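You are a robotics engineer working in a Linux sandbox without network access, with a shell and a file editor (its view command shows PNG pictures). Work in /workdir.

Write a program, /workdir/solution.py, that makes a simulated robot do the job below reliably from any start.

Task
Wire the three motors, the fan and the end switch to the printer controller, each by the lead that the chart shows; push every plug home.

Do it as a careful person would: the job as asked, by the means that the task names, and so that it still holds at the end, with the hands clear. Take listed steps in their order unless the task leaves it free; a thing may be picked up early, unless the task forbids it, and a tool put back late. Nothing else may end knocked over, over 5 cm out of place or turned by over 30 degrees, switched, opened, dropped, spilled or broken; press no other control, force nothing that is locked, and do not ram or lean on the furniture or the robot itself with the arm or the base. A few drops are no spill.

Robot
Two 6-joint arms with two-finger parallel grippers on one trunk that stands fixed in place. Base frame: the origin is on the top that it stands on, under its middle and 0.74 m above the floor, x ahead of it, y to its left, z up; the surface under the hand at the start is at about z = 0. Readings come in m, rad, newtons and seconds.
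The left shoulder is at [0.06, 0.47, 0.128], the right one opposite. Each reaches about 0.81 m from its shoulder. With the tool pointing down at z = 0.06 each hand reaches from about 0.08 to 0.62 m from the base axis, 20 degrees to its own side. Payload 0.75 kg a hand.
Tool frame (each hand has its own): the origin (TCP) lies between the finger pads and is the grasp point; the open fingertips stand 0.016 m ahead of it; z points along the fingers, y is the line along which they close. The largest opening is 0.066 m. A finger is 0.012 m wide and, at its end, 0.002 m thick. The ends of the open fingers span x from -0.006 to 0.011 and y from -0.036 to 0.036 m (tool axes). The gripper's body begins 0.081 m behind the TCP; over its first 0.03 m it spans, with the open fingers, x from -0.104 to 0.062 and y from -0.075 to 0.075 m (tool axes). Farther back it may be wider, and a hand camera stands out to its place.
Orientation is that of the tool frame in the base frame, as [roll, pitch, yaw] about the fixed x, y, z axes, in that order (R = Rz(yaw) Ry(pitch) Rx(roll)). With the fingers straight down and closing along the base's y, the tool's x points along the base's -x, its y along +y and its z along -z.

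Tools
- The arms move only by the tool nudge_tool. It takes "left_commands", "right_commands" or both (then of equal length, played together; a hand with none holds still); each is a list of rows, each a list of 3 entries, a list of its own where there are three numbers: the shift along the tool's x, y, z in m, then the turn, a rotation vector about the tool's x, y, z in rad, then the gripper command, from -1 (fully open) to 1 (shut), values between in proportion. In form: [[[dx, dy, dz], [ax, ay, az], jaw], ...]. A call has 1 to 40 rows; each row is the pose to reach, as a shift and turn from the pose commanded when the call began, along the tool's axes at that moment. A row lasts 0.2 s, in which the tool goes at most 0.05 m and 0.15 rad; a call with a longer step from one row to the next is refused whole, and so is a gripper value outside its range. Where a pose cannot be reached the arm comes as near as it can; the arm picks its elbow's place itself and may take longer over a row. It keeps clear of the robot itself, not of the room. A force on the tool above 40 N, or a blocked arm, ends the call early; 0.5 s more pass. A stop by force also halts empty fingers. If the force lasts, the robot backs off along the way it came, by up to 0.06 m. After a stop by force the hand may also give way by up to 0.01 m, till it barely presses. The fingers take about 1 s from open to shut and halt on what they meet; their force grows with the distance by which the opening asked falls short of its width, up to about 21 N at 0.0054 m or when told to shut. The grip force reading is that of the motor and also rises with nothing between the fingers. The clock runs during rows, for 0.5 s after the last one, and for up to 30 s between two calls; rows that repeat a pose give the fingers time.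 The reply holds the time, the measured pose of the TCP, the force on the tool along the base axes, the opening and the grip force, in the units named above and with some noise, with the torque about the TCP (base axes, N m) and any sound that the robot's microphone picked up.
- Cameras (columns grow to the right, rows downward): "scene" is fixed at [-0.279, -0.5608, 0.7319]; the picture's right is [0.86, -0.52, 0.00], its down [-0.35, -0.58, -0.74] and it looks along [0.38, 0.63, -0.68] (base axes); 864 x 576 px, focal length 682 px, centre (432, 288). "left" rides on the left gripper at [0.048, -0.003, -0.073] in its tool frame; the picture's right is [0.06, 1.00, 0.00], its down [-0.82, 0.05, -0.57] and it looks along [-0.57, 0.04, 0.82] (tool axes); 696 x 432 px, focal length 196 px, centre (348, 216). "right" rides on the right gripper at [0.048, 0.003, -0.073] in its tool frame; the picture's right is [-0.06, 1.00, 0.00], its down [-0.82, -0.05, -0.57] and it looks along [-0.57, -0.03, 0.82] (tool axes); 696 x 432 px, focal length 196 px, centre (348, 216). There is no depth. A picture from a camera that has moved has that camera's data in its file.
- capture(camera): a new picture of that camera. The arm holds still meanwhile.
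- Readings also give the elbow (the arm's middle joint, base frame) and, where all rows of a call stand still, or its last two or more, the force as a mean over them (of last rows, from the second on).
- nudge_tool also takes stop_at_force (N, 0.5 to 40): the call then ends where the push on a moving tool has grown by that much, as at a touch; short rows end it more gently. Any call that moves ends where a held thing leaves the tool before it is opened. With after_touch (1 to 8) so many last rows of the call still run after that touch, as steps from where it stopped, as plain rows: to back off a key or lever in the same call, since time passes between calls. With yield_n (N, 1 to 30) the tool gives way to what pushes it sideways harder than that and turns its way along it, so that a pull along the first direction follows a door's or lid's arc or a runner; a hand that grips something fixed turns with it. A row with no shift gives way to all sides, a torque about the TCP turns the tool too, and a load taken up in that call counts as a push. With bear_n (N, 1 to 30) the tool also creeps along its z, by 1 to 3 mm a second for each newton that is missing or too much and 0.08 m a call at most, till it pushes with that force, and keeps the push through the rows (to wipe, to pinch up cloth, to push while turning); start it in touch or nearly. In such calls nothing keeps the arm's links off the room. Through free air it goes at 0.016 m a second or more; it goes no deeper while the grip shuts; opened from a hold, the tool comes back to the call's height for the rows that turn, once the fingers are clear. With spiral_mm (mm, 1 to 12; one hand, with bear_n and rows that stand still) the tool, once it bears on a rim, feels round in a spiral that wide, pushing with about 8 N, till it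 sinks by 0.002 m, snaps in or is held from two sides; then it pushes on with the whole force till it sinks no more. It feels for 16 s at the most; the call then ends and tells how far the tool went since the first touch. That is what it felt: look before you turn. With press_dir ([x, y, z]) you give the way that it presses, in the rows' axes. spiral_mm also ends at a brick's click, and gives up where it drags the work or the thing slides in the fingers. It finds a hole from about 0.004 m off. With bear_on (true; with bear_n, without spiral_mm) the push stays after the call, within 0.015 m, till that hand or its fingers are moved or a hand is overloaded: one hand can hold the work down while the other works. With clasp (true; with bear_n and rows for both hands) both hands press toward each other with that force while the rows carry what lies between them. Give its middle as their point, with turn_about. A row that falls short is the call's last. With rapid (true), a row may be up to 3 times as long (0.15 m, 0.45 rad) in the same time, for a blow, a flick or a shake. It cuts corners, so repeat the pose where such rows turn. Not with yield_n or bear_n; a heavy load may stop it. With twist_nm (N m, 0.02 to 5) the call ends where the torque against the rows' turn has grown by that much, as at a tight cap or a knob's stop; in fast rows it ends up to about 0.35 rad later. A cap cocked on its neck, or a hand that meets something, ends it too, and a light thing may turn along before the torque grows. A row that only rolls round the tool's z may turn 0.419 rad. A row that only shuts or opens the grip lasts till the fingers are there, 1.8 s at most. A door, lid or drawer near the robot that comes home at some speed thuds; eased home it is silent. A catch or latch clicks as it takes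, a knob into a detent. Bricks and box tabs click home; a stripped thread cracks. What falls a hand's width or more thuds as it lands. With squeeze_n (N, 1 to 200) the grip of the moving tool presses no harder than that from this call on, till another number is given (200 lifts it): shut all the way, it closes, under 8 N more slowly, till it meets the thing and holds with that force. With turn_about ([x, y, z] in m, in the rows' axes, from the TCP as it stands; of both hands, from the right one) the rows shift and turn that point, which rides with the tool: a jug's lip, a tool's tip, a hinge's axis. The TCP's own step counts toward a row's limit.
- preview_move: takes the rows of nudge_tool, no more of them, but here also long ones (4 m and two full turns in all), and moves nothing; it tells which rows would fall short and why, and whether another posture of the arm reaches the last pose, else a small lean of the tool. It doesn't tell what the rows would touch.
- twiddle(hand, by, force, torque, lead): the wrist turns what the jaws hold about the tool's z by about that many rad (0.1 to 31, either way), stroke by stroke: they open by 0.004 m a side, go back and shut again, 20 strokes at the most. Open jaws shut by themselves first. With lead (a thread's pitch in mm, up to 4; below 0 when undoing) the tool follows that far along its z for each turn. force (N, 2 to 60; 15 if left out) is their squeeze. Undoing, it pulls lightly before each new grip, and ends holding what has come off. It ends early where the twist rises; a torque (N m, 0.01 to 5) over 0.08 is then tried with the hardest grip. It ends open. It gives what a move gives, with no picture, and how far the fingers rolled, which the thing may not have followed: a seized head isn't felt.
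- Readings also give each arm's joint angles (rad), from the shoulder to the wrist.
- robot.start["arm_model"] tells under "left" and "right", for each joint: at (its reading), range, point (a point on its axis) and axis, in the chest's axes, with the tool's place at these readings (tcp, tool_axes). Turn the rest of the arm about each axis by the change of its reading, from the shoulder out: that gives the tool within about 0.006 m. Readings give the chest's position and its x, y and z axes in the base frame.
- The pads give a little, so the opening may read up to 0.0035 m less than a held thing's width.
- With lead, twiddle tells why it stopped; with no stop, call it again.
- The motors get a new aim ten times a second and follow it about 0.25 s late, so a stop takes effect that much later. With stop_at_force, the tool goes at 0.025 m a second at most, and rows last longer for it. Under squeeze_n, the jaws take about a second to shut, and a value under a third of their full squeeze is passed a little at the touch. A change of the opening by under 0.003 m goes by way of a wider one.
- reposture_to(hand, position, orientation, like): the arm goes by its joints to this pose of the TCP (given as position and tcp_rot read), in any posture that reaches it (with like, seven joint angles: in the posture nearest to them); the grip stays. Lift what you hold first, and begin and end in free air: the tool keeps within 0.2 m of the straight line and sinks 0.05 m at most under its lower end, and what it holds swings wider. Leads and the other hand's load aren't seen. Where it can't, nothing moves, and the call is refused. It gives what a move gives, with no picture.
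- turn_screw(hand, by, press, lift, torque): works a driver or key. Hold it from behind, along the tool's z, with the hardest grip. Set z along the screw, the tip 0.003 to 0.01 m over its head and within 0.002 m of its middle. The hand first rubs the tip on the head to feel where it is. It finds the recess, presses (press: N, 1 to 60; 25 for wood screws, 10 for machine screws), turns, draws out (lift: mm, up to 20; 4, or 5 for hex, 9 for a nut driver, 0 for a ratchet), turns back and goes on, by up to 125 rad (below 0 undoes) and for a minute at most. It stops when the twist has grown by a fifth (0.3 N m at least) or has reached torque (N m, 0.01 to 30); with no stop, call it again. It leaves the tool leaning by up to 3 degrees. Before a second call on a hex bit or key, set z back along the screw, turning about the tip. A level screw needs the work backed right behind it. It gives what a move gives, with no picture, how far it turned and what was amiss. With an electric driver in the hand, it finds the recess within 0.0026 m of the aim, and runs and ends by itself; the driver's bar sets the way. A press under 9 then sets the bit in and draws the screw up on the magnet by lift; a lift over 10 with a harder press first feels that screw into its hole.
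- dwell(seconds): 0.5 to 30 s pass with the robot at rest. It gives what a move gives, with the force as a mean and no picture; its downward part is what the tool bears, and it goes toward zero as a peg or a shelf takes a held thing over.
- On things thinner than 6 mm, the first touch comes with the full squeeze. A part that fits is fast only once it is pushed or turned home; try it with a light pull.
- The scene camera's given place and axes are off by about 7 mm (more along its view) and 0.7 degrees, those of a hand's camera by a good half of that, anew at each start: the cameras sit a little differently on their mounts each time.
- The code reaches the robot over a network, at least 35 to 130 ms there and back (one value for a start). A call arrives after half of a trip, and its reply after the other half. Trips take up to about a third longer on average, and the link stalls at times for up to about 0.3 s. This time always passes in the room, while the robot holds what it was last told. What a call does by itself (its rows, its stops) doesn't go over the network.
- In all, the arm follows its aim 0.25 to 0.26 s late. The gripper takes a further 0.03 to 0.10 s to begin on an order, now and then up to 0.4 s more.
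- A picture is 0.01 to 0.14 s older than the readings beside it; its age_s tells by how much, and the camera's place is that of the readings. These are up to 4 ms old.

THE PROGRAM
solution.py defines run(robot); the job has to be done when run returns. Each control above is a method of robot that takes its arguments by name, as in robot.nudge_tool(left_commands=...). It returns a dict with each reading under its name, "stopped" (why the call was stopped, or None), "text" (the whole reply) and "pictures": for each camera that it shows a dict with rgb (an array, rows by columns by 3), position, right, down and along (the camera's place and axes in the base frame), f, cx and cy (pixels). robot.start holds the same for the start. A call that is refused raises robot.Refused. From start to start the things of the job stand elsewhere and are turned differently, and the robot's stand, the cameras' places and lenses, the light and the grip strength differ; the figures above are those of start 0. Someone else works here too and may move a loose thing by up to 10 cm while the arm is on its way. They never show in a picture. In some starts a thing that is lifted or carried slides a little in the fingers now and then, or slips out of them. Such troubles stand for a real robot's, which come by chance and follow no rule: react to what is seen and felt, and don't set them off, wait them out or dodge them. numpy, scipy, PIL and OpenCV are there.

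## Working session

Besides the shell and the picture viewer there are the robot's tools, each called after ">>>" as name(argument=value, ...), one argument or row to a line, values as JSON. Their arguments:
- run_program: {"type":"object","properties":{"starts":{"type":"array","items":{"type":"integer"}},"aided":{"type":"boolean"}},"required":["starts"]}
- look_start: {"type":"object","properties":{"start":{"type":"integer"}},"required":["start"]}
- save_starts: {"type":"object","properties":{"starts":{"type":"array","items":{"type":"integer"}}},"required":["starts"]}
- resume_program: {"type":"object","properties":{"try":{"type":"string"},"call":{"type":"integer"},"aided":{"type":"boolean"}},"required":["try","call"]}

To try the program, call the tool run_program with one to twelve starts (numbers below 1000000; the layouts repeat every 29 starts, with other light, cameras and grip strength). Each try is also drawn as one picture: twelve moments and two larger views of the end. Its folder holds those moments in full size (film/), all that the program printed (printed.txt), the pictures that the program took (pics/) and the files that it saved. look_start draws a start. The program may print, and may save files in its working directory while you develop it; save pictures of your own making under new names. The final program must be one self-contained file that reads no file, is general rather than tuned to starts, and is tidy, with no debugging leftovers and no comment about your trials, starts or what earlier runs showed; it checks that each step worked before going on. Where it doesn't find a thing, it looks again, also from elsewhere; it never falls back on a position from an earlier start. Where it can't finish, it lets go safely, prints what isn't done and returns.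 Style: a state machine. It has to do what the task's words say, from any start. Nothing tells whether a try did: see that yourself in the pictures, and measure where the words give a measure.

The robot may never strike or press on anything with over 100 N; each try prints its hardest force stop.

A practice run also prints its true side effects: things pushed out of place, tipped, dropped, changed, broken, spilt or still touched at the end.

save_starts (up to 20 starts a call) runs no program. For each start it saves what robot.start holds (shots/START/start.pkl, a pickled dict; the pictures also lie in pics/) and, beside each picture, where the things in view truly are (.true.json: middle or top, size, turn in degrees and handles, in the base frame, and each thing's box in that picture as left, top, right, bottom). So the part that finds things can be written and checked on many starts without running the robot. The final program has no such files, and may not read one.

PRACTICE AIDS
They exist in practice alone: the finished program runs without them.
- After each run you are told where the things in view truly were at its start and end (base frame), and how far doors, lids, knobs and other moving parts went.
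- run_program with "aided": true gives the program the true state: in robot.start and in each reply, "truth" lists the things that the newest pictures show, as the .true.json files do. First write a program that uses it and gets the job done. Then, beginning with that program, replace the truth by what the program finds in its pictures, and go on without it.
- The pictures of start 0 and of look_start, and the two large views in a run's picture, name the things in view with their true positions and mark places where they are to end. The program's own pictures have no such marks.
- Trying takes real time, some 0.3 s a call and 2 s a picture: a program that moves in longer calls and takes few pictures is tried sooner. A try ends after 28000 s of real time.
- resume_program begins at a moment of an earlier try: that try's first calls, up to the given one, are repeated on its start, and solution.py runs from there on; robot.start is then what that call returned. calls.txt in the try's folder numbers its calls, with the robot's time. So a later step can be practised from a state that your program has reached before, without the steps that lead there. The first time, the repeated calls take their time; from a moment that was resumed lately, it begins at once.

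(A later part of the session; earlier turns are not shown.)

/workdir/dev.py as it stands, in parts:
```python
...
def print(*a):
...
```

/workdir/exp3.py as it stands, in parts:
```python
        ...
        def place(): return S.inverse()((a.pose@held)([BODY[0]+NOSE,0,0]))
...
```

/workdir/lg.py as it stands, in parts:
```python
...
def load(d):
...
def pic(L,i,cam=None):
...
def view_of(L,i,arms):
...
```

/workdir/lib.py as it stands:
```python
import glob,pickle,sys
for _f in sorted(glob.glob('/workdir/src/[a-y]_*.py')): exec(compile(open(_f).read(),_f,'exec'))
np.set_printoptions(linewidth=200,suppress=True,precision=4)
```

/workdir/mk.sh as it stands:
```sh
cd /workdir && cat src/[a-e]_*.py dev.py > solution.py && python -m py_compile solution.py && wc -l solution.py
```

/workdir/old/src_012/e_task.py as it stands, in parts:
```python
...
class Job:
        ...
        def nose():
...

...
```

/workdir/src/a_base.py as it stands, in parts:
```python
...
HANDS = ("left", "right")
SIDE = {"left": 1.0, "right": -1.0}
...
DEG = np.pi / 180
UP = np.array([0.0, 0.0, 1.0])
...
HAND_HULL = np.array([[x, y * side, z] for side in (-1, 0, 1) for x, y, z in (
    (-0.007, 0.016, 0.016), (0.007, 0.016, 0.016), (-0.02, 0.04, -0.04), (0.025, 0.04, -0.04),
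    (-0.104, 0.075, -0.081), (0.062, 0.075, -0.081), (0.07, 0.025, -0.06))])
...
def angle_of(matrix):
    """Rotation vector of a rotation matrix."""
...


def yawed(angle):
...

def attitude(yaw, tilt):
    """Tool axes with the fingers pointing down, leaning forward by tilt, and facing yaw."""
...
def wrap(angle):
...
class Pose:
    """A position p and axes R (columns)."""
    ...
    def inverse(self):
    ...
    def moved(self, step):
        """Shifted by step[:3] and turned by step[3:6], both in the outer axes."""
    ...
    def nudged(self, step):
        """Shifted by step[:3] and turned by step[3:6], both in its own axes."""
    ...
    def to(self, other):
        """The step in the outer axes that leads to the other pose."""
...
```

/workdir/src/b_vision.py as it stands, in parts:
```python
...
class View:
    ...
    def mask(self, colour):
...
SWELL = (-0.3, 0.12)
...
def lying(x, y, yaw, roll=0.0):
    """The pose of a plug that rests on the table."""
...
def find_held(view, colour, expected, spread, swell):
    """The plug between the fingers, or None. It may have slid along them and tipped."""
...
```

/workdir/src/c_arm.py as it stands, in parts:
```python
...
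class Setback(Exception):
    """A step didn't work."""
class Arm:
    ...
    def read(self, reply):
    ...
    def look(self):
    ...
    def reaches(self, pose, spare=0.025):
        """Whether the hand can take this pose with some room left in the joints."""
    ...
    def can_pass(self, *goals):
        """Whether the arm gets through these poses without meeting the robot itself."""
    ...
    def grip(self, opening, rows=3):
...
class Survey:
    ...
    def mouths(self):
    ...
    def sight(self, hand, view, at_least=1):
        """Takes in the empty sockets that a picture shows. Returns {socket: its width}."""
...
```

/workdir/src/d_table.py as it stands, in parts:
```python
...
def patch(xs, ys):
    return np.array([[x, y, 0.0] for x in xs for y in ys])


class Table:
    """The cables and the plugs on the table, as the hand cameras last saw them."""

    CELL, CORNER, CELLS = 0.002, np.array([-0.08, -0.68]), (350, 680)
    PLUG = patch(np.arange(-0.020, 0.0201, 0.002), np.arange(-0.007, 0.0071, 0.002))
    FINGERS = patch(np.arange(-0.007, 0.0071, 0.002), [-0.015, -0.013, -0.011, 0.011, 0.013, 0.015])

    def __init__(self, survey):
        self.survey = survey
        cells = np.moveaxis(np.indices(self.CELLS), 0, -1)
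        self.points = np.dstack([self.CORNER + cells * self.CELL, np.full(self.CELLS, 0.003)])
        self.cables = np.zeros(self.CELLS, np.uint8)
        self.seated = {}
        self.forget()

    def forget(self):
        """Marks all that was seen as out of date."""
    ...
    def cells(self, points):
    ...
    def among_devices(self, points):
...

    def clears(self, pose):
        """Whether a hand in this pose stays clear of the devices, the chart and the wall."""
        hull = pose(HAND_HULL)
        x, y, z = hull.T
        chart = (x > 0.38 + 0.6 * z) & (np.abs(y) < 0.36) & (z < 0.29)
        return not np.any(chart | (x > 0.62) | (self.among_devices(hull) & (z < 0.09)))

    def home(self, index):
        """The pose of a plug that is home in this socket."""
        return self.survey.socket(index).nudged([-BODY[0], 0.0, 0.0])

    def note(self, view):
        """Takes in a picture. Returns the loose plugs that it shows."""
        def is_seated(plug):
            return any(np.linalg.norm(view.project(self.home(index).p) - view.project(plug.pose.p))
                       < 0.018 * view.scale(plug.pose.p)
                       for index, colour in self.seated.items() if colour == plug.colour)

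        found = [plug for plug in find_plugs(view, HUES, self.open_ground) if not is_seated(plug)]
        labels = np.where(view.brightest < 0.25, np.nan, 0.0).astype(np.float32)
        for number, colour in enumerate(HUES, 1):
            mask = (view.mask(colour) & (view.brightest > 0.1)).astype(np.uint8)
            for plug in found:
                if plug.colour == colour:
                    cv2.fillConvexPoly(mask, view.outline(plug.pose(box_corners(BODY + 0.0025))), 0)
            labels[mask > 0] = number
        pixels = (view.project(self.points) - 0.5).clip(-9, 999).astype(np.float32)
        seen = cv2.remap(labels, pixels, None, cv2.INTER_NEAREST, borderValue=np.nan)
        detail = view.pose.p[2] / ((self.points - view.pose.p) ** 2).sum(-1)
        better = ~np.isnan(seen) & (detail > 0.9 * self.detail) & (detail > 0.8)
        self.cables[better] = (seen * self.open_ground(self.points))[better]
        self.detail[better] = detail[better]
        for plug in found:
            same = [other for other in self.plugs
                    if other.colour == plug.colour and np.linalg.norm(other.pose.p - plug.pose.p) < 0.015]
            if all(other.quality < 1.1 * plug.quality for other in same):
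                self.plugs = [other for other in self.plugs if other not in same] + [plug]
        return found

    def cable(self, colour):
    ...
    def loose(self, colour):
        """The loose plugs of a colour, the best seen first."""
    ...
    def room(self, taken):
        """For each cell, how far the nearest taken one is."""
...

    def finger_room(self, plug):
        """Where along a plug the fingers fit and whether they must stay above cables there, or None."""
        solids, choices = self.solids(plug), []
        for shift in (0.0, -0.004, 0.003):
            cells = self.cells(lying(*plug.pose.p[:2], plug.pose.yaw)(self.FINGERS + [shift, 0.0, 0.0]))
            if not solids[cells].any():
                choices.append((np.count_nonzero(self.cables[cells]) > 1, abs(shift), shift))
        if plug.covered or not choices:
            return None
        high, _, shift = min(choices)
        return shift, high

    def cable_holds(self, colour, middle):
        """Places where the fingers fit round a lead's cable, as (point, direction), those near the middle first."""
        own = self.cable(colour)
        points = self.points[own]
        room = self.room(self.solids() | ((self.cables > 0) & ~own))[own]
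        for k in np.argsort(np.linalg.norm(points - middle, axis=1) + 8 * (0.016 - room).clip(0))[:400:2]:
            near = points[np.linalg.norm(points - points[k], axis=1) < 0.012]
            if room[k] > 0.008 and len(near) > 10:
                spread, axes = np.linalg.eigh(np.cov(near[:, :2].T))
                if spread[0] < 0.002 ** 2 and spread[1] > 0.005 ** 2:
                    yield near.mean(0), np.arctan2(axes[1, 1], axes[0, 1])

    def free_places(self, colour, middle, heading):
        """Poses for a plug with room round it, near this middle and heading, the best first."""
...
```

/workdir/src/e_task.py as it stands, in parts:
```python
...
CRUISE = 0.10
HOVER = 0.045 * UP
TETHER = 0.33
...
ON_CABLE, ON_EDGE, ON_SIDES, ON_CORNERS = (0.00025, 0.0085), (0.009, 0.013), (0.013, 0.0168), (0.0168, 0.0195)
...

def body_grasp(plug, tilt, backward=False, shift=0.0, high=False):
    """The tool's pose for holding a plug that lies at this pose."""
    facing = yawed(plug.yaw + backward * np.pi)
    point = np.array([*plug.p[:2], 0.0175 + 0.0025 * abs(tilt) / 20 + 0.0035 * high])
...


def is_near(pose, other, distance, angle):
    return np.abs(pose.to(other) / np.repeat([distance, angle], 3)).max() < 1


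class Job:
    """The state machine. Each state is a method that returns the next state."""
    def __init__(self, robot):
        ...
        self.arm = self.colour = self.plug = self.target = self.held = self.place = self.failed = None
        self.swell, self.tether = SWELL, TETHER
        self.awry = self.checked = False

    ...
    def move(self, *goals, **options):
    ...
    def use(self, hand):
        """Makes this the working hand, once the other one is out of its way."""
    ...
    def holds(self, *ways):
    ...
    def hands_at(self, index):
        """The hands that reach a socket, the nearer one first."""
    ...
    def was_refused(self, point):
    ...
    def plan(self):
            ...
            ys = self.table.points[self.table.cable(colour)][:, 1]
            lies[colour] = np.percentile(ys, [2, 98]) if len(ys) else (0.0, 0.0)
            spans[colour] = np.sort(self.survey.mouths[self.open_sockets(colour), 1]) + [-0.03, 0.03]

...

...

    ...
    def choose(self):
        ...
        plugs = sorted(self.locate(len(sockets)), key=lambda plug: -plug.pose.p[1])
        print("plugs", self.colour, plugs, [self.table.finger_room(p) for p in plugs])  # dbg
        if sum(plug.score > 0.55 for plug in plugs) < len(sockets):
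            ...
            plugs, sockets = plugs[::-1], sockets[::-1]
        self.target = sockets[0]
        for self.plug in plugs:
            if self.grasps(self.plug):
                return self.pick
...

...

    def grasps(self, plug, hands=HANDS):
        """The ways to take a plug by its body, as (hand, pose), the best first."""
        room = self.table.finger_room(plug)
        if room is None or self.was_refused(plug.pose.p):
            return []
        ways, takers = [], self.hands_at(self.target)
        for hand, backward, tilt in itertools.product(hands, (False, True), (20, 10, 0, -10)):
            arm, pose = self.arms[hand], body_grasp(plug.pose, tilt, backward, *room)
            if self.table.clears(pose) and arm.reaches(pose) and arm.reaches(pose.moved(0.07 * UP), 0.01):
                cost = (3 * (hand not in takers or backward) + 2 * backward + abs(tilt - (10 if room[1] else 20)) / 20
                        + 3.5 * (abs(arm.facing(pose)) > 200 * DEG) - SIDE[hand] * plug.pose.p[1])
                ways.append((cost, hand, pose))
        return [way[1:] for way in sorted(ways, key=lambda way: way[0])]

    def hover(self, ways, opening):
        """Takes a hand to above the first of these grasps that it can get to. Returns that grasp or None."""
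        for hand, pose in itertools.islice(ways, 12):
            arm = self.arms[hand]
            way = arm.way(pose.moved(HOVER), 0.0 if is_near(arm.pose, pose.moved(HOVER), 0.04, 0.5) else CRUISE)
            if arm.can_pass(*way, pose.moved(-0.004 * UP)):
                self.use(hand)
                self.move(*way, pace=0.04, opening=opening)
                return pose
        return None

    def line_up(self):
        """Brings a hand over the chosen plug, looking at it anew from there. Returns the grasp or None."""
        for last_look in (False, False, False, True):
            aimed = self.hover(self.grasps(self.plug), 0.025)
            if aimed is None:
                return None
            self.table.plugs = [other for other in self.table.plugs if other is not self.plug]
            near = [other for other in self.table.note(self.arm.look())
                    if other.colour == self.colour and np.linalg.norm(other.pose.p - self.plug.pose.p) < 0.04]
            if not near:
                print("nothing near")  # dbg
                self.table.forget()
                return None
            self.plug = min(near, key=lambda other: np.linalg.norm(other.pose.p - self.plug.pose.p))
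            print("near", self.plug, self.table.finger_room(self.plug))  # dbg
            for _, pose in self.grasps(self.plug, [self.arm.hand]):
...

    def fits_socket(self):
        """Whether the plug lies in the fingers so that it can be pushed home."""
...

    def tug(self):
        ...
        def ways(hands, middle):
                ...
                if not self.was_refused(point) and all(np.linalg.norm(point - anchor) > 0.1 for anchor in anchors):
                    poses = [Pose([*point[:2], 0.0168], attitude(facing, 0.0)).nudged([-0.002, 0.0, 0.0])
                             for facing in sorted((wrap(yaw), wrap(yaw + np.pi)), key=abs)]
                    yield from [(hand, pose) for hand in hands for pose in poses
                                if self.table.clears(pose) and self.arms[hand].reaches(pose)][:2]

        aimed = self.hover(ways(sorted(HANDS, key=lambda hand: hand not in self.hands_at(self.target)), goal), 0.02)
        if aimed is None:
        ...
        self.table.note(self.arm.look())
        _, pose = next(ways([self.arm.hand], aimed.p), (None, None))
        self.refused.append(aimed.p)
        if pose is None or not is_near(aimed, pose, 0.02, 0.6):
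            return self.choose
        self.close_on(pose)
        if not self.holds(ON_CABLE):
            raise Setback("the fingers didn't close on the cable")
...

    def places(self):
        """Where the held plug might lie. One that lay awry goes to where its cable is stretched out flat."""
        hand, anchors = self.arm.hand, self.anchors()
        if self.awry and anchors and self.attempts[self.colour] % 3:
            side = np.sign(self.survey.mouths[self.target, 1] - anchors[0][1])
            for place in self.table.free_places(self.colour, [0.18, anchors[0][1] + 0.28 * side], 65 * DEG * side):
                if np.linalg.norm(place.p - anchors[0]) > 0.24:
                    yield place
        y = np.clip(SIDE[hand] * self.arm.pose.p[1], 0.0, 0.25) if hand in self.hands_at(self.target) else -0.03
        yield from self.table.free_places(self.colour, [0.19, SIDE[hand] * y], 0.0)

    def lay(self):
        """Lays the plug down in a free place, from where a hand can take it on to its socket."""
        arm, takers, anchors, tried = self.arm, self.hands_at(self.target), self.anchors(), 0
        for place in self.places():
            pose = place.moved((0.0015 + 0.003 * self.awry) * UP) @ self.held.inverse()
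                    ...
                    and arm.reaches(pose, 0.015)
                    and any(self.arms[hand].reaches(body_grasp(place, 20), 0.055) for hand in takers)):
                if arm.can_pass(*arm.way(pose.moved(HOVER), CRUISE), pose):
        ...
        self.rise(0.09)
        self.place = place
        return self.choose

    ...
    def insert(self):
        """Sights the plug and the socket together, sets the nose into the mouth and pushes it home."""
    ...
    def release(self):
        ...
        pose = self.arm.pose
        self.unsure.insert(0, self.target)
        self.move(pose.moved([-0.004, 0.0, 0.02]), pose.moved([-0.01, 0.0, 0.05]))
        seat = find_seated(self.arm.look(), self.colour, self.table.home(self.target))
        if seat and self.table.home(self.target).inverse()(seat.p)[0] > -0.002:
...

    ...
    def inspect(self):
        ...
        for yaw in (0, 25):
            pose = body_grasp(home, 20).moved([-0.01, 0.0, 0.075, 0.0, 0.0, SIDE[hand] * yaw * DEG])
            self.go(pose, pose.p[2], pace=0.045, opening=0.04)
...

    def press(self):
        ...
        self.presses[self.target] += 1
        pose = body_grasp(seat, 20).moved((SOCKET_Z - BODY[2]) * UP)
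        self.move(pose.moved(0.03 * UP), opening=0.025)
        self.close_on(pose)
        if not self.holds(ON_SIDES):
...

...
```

View /workdir/v/a.png

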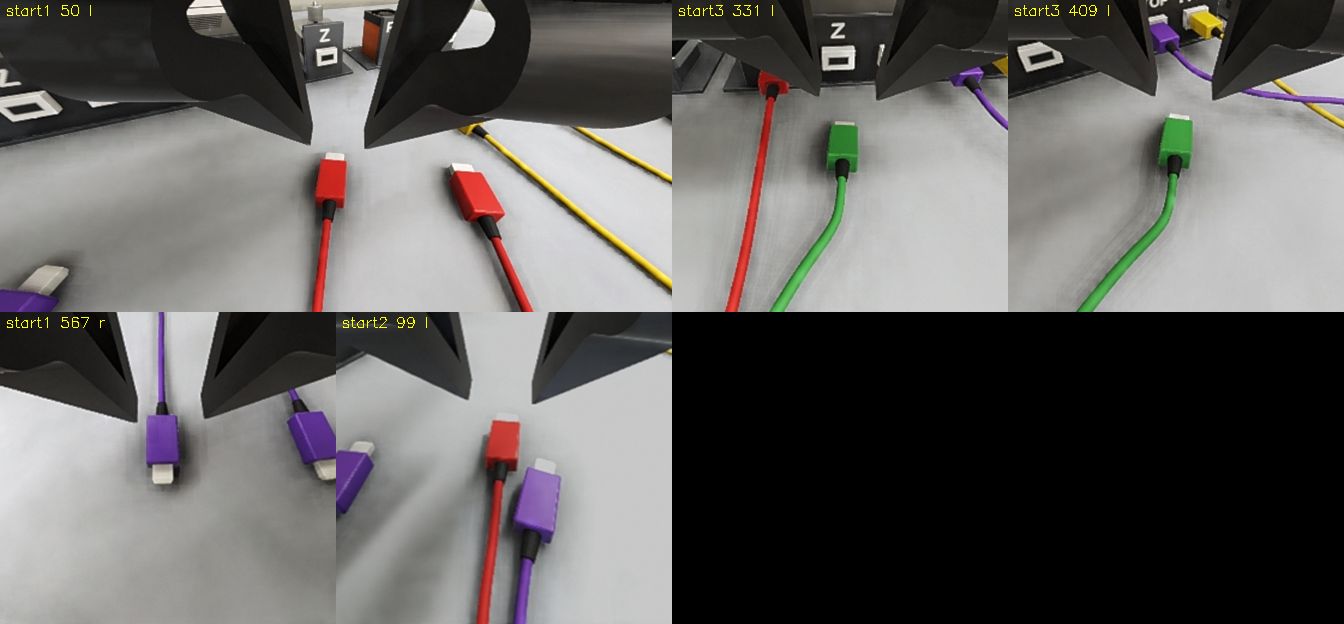

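```bash
cd /workdir; python - <<'E'
p='src/d_table.py'; s=open(p).read()
s=s.replace('''    FINGERS = patch(np.arange(-0.007, 0.0071, 0.002), [-0.015, -0.013, -0.011, 0.011, 0.013, 0.015])
''','''    FINGER = np.arange(-0.007, 0.0071, 0.002)
''')
s=s.replace('''class Table:
''','''# A place for the fingers on a plug: how far along it, how wide they open, and whether cables lie under their tips.
Spot = collections.namedtuple("Spot", "part shift opening high crowded")
PARTS = {"body": ((0.0, -0.004, 0.003), 0.008), "boot": ((-0.022, -0.026), 0.004), "nose": ((0.019,), 0.006)}


class Table:
''')
a=s.index("    def finger_room("); b=s.index("    def cable_holds(")
s=s[:a]+'''    def spots(self, plug):
        """The best place for the fingers on each part of a plug."""
        solids, flat, spots = self.solids(plug), lying(*plug.pose.p[:2], plug.pose.yaw), []
        foreign = (self.cables > 0) & ~self.cable(plug.colour)
        for part, (shifts, half) in PARTS.items():
            choices = []
            for shift in shifts:
                tips = self.cells(flat(patch(self.FINGER + shift, np.outer([-1, 1], half + np.array([0.003, 0.005, 0.007])).flat)))
                between = self.cells(flat(patch(self.FINGER + shift, np.arange(-half - 0.007, half + 0.0071, 0.002))))
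                covered = plug.covered if part == "body" else foreign[between].sum() > 1
                high = part == "body" and np.count_nonzero(self.cables[tips]) > 1
                choices.append(Spot(part, shift, 2 * half + 0.009, high, covered or solids[tips].any()))
            spots.append(min(choices, key=lambda spot: (spot.crowded, spot.high)))
        return spots

'''+s[b:]
s=s.replace('''    return np.array([[x, y, 0.0] for x in xs for y in ys])''','''    return np.array([[x, y, 0.0] for x, y in itertools.product(xs, ys)])''')
a=s.index("    def clears("); b=s.index("    def home(")
s=s[:a]+'''    def clears(self, pose):
        """Whether a hand in this pose stays clear of the devices, their plugs, the chart, the wall and the trunk."""
        hull = pose(HAND_HULL)
        x, y, z = hull.T
        chart = (x > 0.38 + 0.6 * z) & (np.abs(y) < 0.36) & (z < 0.29)
        plugs = self.among_devices(hull + [0.035, 0.0, 0.0]) & (z < 0.042) & (HAND_HULL[:, 2] < 0)
        trunk = cv2.pointPolygonTest(cv2.convexHull(hull[:, :2].astype(np.float32)), (0.0, 0.0), True) > -0.005
        return not (trunk or np.any(chart | plugs | (x > 0.62) | (self.among_devices(hull) & (z < 0.09))))

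'''+s[b:]
s=s.replace("mask = (view.mask(colour) & (view.brightest > 0.1)).astype(np.uint8)","mask = (view.mask(colour) & (view.saturation > 0.27) & (view.brightest > 0.1)).astype(np.uint8)")
s=s.replace('''        for k in np.argsort(np.linalg.norm(points - middle, axis=1) + 8 * (0.016 - room).clip(0))[:400:2]:
            near = points[np.linalg.norm(points - points[k], axis=1) < 0.012]
            if room[k] > 0.008 and len(near) > 10:
                spread, axes = np.linalg.eigh(np.cov(near[:, :2].T))
                if spread[0] < 0.002 ** 2 and spread[1] > 0.005 ** 2:
                    yield near.mean(0), np.arctan2(axes[1, 1], axes[0, 1])
''','''        fresh = room > 0.008
        for k in np.argsort(np.linalg.norm(points - middle, axis=1) + 8 * (0.016 - room).clip(0)):
            distances = np.linalg.norm(points - points[k], axis=1)
            near = points[distances < 0.012]
            if fresh[k] and len(near) > 10:
                spread, axes = np.linalg.eigh(np.cov(near[:, :2].T))
                if spread[0] < 0.002 ** 2 and spread[1] > 0.005 ** 2:
                    fresh &= distances > 0.01
                    yield near.mean(0), np.arctan2(axes[1, 1], axes[0, 1])
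''')
open(p,'w').write(s)

p='src/e_task.py'; s=open(p).read()
a=s.index("def body_grasp("); b=s.index("def is_near(")
s=s[:a]+'''def grasp_pose(plug, tilt=20, backward=False, shift=0.0, high=False):
    """The tool's pose for holding a plug that lies flat at this place."""
    facing = yawed(plug.yaw + backward * np.pi)
    point = np.array([*plug.p[:2], 0.0175 + 0.0025 * abs(tilt) / 20 + 0.0035 * high])
    point += facing[:, 0] * (0.002 - 0.005 * tilt / 20) + yawed(plug.yaw)[:, 0] * shift
    return Pose(point, facing @ attitude(0.0, tilt * DEG))


def upward(pose):
    """The way up along the faces of the fingers."""
    up = UP - pose.R[2, 1] * pose.R[:, 1]
    return up / np.linalg.norm(up)


'''+s[b:]
s=s.replace("body_grasp(place, 20)","grasp_pose(place)").replace("body_grasp(home, 20)","grasp_pose(home)").replace("body_grasp(seat, 20)","grasp_pose(seat)")
s=s.replace('''        self.swell, self.tether = SWELL, TETHER
''','''        self.swell, self.tether, self.stuck, self.lays = SWELL, TETHER, 0, 0
        self.random = np.random.default_rng(0)
''')
s=s.replace('''            lies[colour] = np.percentile(ys, [2, 98]) if len(ys) else (0.0, 0.0)
''','''            lies[colour] = (np.median(ys) if len(ys) else 0.0) + np.array([-0.06, 0.06])
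''')
s=s.replace("[self.table.finger_room(p) for p in plugs])  # dbg","[''.join(s.part[:2] + 'X' * int(s.crowded) + '^' * int(s.high) + ' ' for s in self.table.spots(p)) for p in plugs])  # dbg")
s=s.replace('''        self.target = sockets[0]
        for self.plug in plugs:
''','''        self.target, self.stuck = sockets[0], self.stuck + 1
        for self.plug in plugs if self.stuck > 2 else plugs[:1]:
''')
a=s.index("    def grasps("); b=s.index("    def fits_socket(")
s=s[:a]+'''    def grasps(self, plug, hands=HANDS):
        """The ways to take a plug, as (hand, pose, spot), the best first."""
        ways, takers = [], self.hands_at(self.target)
        spots = [spot for spot in self.table.spots(plug)
                 if (self.stuck > 3 or not spot.crowded) and not self.was_refused(plug.pose([spot.shift, 0.0, 0.0]))]
        for spot, hand, backward, tilt in itertools.product(spots, hands, (False, True), (20, 10, 0, -15)):
            arm, pose = self.arms[hand], grasp_pose(plug.pose, tilt, backward, spot.shift, spot.high)
            if self.table.clears(pose) and arm.reaches(pose) and arm.reaches(pose.moved(0.07 * UP), 0.01):
                cost = (3 * (hand not in takers or backward or spot.part != "body") + 2 * backward
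                        + 3 * list(PARTS).index(spot.part) + 20 * spot.crowded
                        + abs(tilt - (20 if spot.part == "body" and not spot.high else 8)) / 20
                        + 3.5 * (abs(arm.facing(pose)) > 200 * DEG) - SIDE[hand] * plug.pose.p[1])
                ways.append((cost, hand, pose, spot))
        return [way[1:] for way in sorted(ways, key=lambda way: way[0])]

    def hover(self, ways):
        """Takes a hand to above the first of these grasps that it can get to. Returns that grasp's pose or None."""
        for hand, pose, *_ in itertools.islice(ways, 40):
            arm = self.arms[hand]
            way = arm.way(pose.moved(HOVER), 0.0 if is_near(arm.pose, pose.moved(HOVER), 0.04, 0.5) else CRUISE)
            if arm.can_pass(*way, pose.moved(-0.004 * UP)):
                self.use(hand)
                self.move(*way, pace=0.04, opening=0.025)
                return pose
        return None

    def can_close_at(self, pose):
        return self.arm.can_pass(pose.moved(0.016 * upward(pose)), pose.moved(-0.004 * upward(pose)))

    def line_up(self):
        """Brings a hand over the chosen plug, looking at it anew from there. Returns the pose and spot or None."""
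        for last_look in (False, False, False, True):
            aimed = self.hover(self.grasps(self.plug))
            if aimed is None:
                break
            self.table.plugs = [other for other in self.table.plugs if other is not self.plug]
            near = [other for other in self.table.note(self.arm.look())
                    if other.colour == self.colour and np.linalg.norm(other.pose.p - self.plug.pose.p) < 0.04]
            if not near:
                print("nothing near")  # dbg
                self.table.forget()
                break
            self.plug = min(near, key=lambda other: np.linalg.norm(other.pose.p - self.plug.pose.p))
            print("near", self.plug, ''.join(s.part[:2] + 'X' * int(s.crowded) + '^' * int(s.high) + ' ' for s in self.table.spots(self.plug)))  # dbg
            for _, pose, spot in self.grasps(self.plug, [self.arm.hand]):
                if is_near(aimed, pose, 0.03, 0.7) and self.can_close_at(pose):
                    if last_look or is_near(aimed, pose, 0.012, 0.25):
                        return pose, spot
                    break
        self.refused += [self.plug.pose([spot.shift, 0.0, 0.0]) for spot in self.table.spots(self.plug)]
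        return None

    def close_on(self, pose, opening):
        for height in (0.016, 0.004, 0.0):
            self.move(pose.moved(height * upward(pose)), pace=0.015, opening=opening, free=height > 0,
                      stop_at_force=14 if height < 0.01 else 25)
        print("at", self.arm.pose.to(pose)[:3] * 1e3, self.arm.force)  # dbg
        self.arm.grip(0.0, 2)
        print("width", self.arm.width, self.arm.force)  # dbg

    def roll_with_plug(self, pose, spot):
        """Rolls a grasp to suit a plug that rests on a corner. Returns the grasp and the pose that the plug will take."""
        plug = self.plug
        flat = lying(*plug.pose.p[:2], plug.pose.yaw)
        if spot.part == "body" and 13 * DEG < abs(plug.roll) < 58 * DEG:
            roll = np.clip(plug.roll, -40 * DEG, 40 * DEG)
            rolled = lying(*flat.p[:2], flat.yaw, roll)
            lift = max(0.006 * abs(roll) - 0.0035 * spot.high, 0.0)
            grasp = rolled.nudged([0.0, 0.0, lift]) @ flat.inverse() @ pose
            if self.table.clears(grasp) and self.can_close_at(grasp):
                print("rolled", roll / DEG)  # dbg
                return grasp, rolled
        flat.p[2] = max(flat.p[2], plug.pose.p[2])
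        return pose, flat

    def pick(self):
        """Takes the chosen plug and lifts it."""
        grasp = self.line_up()
        if grasp is None:
            return self.choose
        arm, spot = self.arm, grasp[1]
        pose, expected = self.roll_with_plug(*grasp)
        print("spot", spot.part, "CROWDED" * int(spot.crowded), "facing %.0f" % (arm.facing(pose) / DEG))  # dbg
        self.refused.append(expected([spot.shift, 0.0, 0.0]))
        self.close_on(pose, spot.opening - 0.004 * abs(pose.R[2, 1]))
        if not (self.holds(ON_EDGE, ON_SIDES) or self.holds(ON_CORNERS) and not spot.high
                or self.holds(ON_CABLE) and spot.part != "body"):
            raise Setback("the fingers didn't close on the plug alone")
        self.refused.pop()
        self.held, self.tether, fit = arm.pose.inverse() @ expected, TETHER, None
        self.awry = spot.part == "body" and not self.holds(ON_SIDES)
        if spot.part == "body" and not self.awry and self.held.R[0, 0] < 0:
            view = arm.look()
            fit = find_held(view, self.colour, expected, [0.003, 0.002, 0.0007, 0.02, 0.06, 0.1], SWELL)
            self.awry = fit is None
        if fit:
            self.held, self.swell = view.tool.inverse() @ fit.pose, (fit.swell, 0.03)
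            print("held", self.held.p * 1e3, angle_of(fit.pose.R) / DEG, fit.share, fit.swell)  # dbg
        self.draw_out({"body": 0.012, "boot": 0.035, "nose": 0.0}[spot.part], expected.yaw)
        return self.carry if fit and arm.hand in self.hands_at(self.target) and self.fits_socket() else self.lay

    def draw_out(self, distance, yaw):
        """Lifts what is held, drawing it back first from under whatever lies on its nose."""
        pose, back = self.arm.pose, -distance * yawed(yaw)[:, 0]
        if not (self.table.clears(pose.moved(back))
                and self.arm.can_pass(pose.moved(back + 0.004 * UP), pose.moved(back + 0.05 * UP))):
            back = np.zeros(3)
        self.move(pose.moved(0.004 * UP), pose.moved(back + 0.005 * UP), pose.moved(back + 0.05 * UP), pace=0.012)
        self.stuck = 0

'''+s[b:]
s=s.replace('''                    poses = [Pose([*point[:2], 0.0168], attitude(facing, 0.0)).nudged([-0.002, 0.0, 0.0])
                             for facing in sorted((wrap(yaw), wrap(yaw + np.pi)), key=abs)]
                    yield from [(hand, pose) for hand in hands for pose in poses
                                if self.table.clears(pose) and self.arms[hand].reaches(pose)][:2]
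''','''                    poses = [grasp_pose(lying(*point[:2], facing), tilt).moved(-0.0008 * UP)
                             for facing in sorted((wrap(yaw), wrap(yaw + np.pi)), key=abs) for tilt in (0, -15, 20)]
                    yield from [(hand, pose) for hand in hands for pose in poses
                                if self.table.clears(pose) and self.arms[hand].reaches(pose)][:3]
''')
s=s.replace("hand not in self.hands_at(self.target)), goal), 0.02)","hand not in self.hands_at(self.target)), goal))")
s=s.replace('''        _, pose = next(ways([self.arm.hand], aimed.p), (None, None))
        self.refused.append(aimed.p)
        if pose is None or not is_near(aimed, pose, 0.02, 0.6):
            return self.choose
        self.close_on(pose)
''','''        pose = next((pose for _, pose in itertools.islice(ways([self.arm.hand], aimed.p), 9)
                     if is_near(aimed, pose, 0.02, 0.6) and self.can_close_at(pose)), None)
        self.refused.append(aimed.p)
        if pose is None:
            return self.choose
        self.close_on(pose, 0.02)
''')
a=s.index("    def places("); b=s.index("    def lay(")
s=s[:a]+'''    def places(self):
        """Where the held plug might lie: within the other hand's reach if that must take it on, and
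        differently each time if its cable keeps it from lying well."""
        hand, anchors, heading = self.arm.hand, self.anchors(), 0.0
        y = SIDE[hand] * np.clip(SIDE[hand] * self.arm.pose.p[1], 0.0, 0.25)
        if hand not in self.hands_at(self.target):
            y = -SIDE[hand] * (0.04 + 0.025 * min(self.lays, 2))
        elif self.awry or self.lays > 1:
            side = np.sign(self.survey.mouths[self.target, 1] - (anchors[0][1] if anchors else y))
            heading = side * self.random.uniform(-20, 100) * DEG
            if anchors:
                y = anchors[0][1] + side * self.random.uniform(0.14, 0.30)
        return self.table.free_places(self.colour, [0.18, y], heading)

'''+s[b:]
s=s.replace('''        self.place = place
        return self.choose''','''        self.place, self.lays = place, self.lays + 1
        return self.choose''')
s=s.replace('''        self.unsure.insert(0, self.target)
''','''        self.unsure.insert(0, self.target)
        self.lays = 0
''')
s=s.replace('''        self.move(pose.moved(0.03 * UP), opening=0.025)
        self.close_on(pose)''','''        self.move(pose.moved(0.03 * UP), opening=0.025)
        self.close_on(pose, 0.025)''')
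open(p,'w').write(s)
E
sh mk.sh; grep -n -A12 "== press" runs/013_start3/notes.txt runs/013_start4/notes.txt | cut -d/ -f2- | cut -c1-140 | grep -v "inspect" ; grep -h -B1 "== press" runs/013_start[34]/notes.txt
```

```text
1578 solution.py
013_start3/notes.txt:381:[720 897s] == press ['purple'] 9 right
013_start3/notes.txt-382-[724 902s] at [-0.201 -0.164 -0.422] [ 0.2 -0.4  2.8]
013_start3/notes.txt-383-[725 903s] width 0.0148 [-0.1  1.6  4.6]
013_start3/notes.txt-384-[726 904s]  push 7 [ 7.184  0.374 -0.096] [-14.3  -0.9  12.3]
013_start3/notes.txt-385-[727 906s]  push 10 [ 7.178  0.48  -0.197] [-19.3  -2.7  10.1]
013_start3/notes.txt-386-[728 907s]  push 13 [ 7.172  0.548 -0.162] [-21.   -1.   13.8]
013_start3/notes.txt-387-[729 908s]  push 16 [ 7.069  0.852 -0.206] [-27.5  -3.4  14.8]
013_start3/notes.txt-388-[730 909s]  push 19 [ 7.06   1.015 -0.33 ] [-27.5  -1.8  11.7]
013_start3/notes.txt-389-[730 909s] == release ['purple'] 9 right
013_start3/notes.txt-390-[734 913s]    seated fit [-1.062  0.16   0.009] -0.011601728322990269 0.9999999543938632 0.9557522123893806
013_start3/notes.txt-391-[734 913s] == choose ['purple'] 9 right
013_start3/notes.txt-392-[736 916s] All five leads are plugged in.
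013_start3/notes.txt-393-[736 916s] cpu 122.097056533
--
013_start4/notes.txt:415:[805 1021s] == press ['yellow'] 8 right
013_start4/notes.txt-416-[809 1026s] at [-0.268  0.314  0.271] [1.1 0.6 2.4]
013_start4/notes.txt-417-[810 1027s] width 0.0152 [0.1 2.1 4.6]
013_start4/notes.txt-418-[811 1028s]  push 7 [ 6.55   0.601 -0.026] [-7.3  5.3 -0.2]
013_start4/notes.txt-419-[812 1030s]  push 10 [ 6.651  0.548 -0.026] [-10.7   4.7   0.8]
013_start4/notes.txt-420-[813 1031s]  push 13 [ 6.66   0.718 -0.018] [-12.5   4.7  -2.5]
013_start4/notes.txt-421-[814 1032s]  push 16 [6.71  0.795 0.002] [-18.4  -0.5   0.4]
013_start4/notes.txt-422-[815 1033s]  push 19 [ 6.749  0.876 -0.028] [-25.5  -3.7   6.2]
013_start4/notes.txt-423-[815 1033s] == release ['yellow'] 8 right
013_start4/notes.txt-424-[819 1037s]    seated fit [-0.977  0.362  0.04 ] -0.0740245566617946 0.9999999548630907 1.0
013_start4/notes.txt-425-[819 1037s] == choose ['yellow'] 8 right
013_start4/notes.txt-427-[822 1040s]    seated fit [-1.006  0.071 -0.087] -0.9809612455841179 0.9999999548378976 0.9789983844911146
013_start4/notes.txt:428:[822 1040s] == press ['purple'] 9 right
013_start4/notes.txt-429-[826 1045s] at [-0.112  1.43   1.167] [ 0.5 -0.1  3. ]
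013_start4/notes.txt-430-[827 1046s] width 0.0147 [1.4 3.1 3.5]
013_start4/notes.txt-431-[828 1047s]  push 7 [ 7.024 -0.1   -0.512] [-5.6  5.6  2.2]
013_start4/notes.txt-432-[829 1048s]  push 10 [ 7.218  0.315 -0.705] [-18.4  -4.7   8.1]
013_start4/notes.txt-433-[830 1049s]  push 13 [ 7.177  0.262 -0.752] [-22.5  -3.7   6.1]
013_start4/notes.txt-434-[831 1051s]  push 16 [ 7.323  0.398 -0.858] [-25.2  -6.6   7.1]
013_start4/notes.txt-435-[832 1052s]  push 19 [ 7.458  0.245 -1.006] [-20.5   2.    7.4]
013_start4/notes.txt-436-[832 1052s] == release ['purple'] 9 right
013_start4/notes.txt-437-[836 1056s]    seated fit [-1.407 -0.105 -0.079] -0.08650943211132833 0.9999999559103654 0.9736842105263158
013_start4/notes.txt-438-[836 1056s] == choose ['purple'] 9 right
013_start4/notes.txt-439-[838 1059s] Not plugged in: Z port
013_start4/notes.txt-440-[838 1059s] cpu 154.55227607999998
[720 897s]    seated fit [-0.925  0.351  0.006] -0.8655848206994526 0.9999999545366816 0.9600550964187328
[720 897s] == press ['purple'] 9 right
--
[805 1021s]    seated fit [-1.564  0.55   0.016] -0.5487099108127685 0.9999999548878055 0.995334370139969
[805 1021s] == press ['yellow'] 8 right
--
[822 1040s]    seated fit [-1.006  0.071 -0.087] -0.9809612455841179 0.9999999548378976 0.9789983844911146
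[822 1040s] == press ['purple'] 9 right
```

```bash
cd /workdir; cat > off.py <<'E'
# offline job at a logged moment
from lib import *
from lg import *
def job_at(d,idx,seated={}):
    L=load(d)
    class R: pass
    r=R(); r.start=dict(L[0][2]); r.start['pictures']={c:pic(L,0,c) for c in ('left','right')}; r.Refused=Exception
    r.preview_move=lambda **k:{'text':'ok'}
    j=Job(r)
    for i,l in enumerate(L[:40]):
        if l[0]=='capture':
            h=l[1]['camera']; e={k:a.errors.copy() for k,a in j.arms.items()}
            for q in range(i,-1,-1):
                if h+'_position' in L[q][2]: j.arms[h].read(L[q][2]); break
            r.capture=lambda camera:{'pictures':{camera:pic(L,i,camera)}}
            j.survey.sight(h,j.arms[h].look(),2 if j.survey.sightings else 6)
    j.wiring={0:'red',1:'blue',2:'red',3:'green',4:'blue',5:'purple',6:'yellow',7:'green',8:'yellow',9:'purple'}
    j.table.seated={k:j.wiring[k] for k in seated}
    for i in idx:
        i=max(k for k,l in enumerate(L) if l[0]=='capture' and k<i)
        j.table.note(view_of(L,i,j.arms)); j.arm=j.arms[L[i][1]['camera']]
    return j
if __name__=='__main__':
    import time
    j=job_at('013_start2',[296,300,309],[0,2,5,9,6,8]); j.colour='green'; j.target=7
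    for p in j.table.loose('green'):
        t=time.time(); print(p.pose.p,p.roll,j.table.spots(p))
        for h,pose,s in j.grasps(p)[:8]: print('  ',h,pose.p,s.part,pose.R[:,2].round(2))
        print(time.time()-t)
    print([ (p.round(3),round(y,2)) for p,y in itertools.islice(j.table.cable_holds('green',np.array([.1,0,0])),8)])
    j=job_at('013_start4',[620,623],[0,2,5,9,6,8,7,1,4]); j.colour='green'; j.target=3
    j.plug=j.table.loose('green')[0]; h,pose,s=j.grasps(j.plug)[0]; g,e=j.roll_with_plug(pose,s)
    print(j.plug.roll/DEG,g.p,g.R,(e.inverse()@g).p, g(HAND_HULL)[:,2].min(), upward(g), [g([0,y,0.016]) for y in(-0.0135,0.0135)])
    j.awry=True; print([(p.p,p.yaw) for p in itertools.islice(j.places(),3)])
E
OMP_NUM_THREADS=1 python off.py
```

```text
[ 0.1038 -0.0465  0.0065] -0.056983476065992855 [Spot(part='body', shift=0.0, opening=0.025, high=np.False_, crowded=np.True_), Spot(part='boot', shift=-0.022, opening=0.017, high=False, crowded=np.False_), Spot(part='nose', shift=0.019, opening=0.020999999999999998, high=False, crowded=np.False_)]
   right [ 0.0937 -0.0292  0.0175] boot [ 0.  0. -1.]
   left [ 0.0937 -0.0292  0.0175] boot [ 0.  0. -1.]
   right [ 0.0956 -0.0325  0.0194] boot [-0.13  0.22 -0.97]
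   left [ 0.0956 -0.0325  0.0194] boot [-0.13  0.22 -0.97]
   right [ 0.1131 -0.0625  0.0188] nose [ 0.09 -0.15 -0.98]
   left [ 0.1131 -0.0625  0.0188] nose [ 0.09 -0.15 -0.98]
   right [ 0.1144 -0.0646  0.0175] nose [ 0.  0. -1.]
   left [ 0.1144 -0.0646  0.0175] nose [ 0.  0. -1.]
0.28897905349731445
[ 0.0809 -0.0489  0.0061] 0.002088874735926227 [Spot(part='body', shift=0.0, opening=0.025, high=np.False_, crowded=np.True_), Spot(part='boot', shift=-0.022, opening=0.017, high=False, crowded=np.False_), Spot(part='nose', shift=0.019, opening=0.020999999999999998, high=False, crowded=np.True_)]
   right [ 0.0693 -0.0375  0.0194] boot [-0.18  0.18 -0.97]
   left [ 0.0693 -0.0375  0.0194] boot [-0.18  0.18 -0.97]
0.06116175651550293
[(array([ 0.086, -0.011,  0.003]), np.float64(2.05)), (array([ 0.08 , -0.001,  0.003]), np.float64(2.07)), (array([0.074, 0.01 , 0.003]), np.float64(2.09)), (array([0.068, 0.02 , 0.003]), np.float64(2.09)), (array([0.062, 0.031, 0.003]), np.float64(2.04)), (array([ 0.053, -0.022,  0.003]), np.float64(2.42)), (array([0.059, 0.038, 0.003]), np.float64(2.0)), (array([0.056, 0.046, 0.003]), np.float64(1.83))]
rolled 36.76579368275294
36.76579368275294 [0.1563 0.0143 0.0234] [[-0.8039  0.2871  0.5209]
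 [ 0.5279  0.7479  0.4025]
 [-0.274   0.5985 -0.7528]] [-0.003   0.      0.0179] -0.00016419116912636325 [-0.2145 -0.5588  0.8011] [array([0.1608, 0.0107, 0.0033]), array([0.1686, 0.0309, 0.0194])]
[(array([ 0.172 , -0.0232,  0.006 ]), np.float64(0.984983587939294)), (array([0.1   , 0.0648, 0.006 ]), np.float64(0.984983587939294)), (array([ 0.164 , -0.0232,  0.006 ]), np.float64(0.984983587939294))]
```

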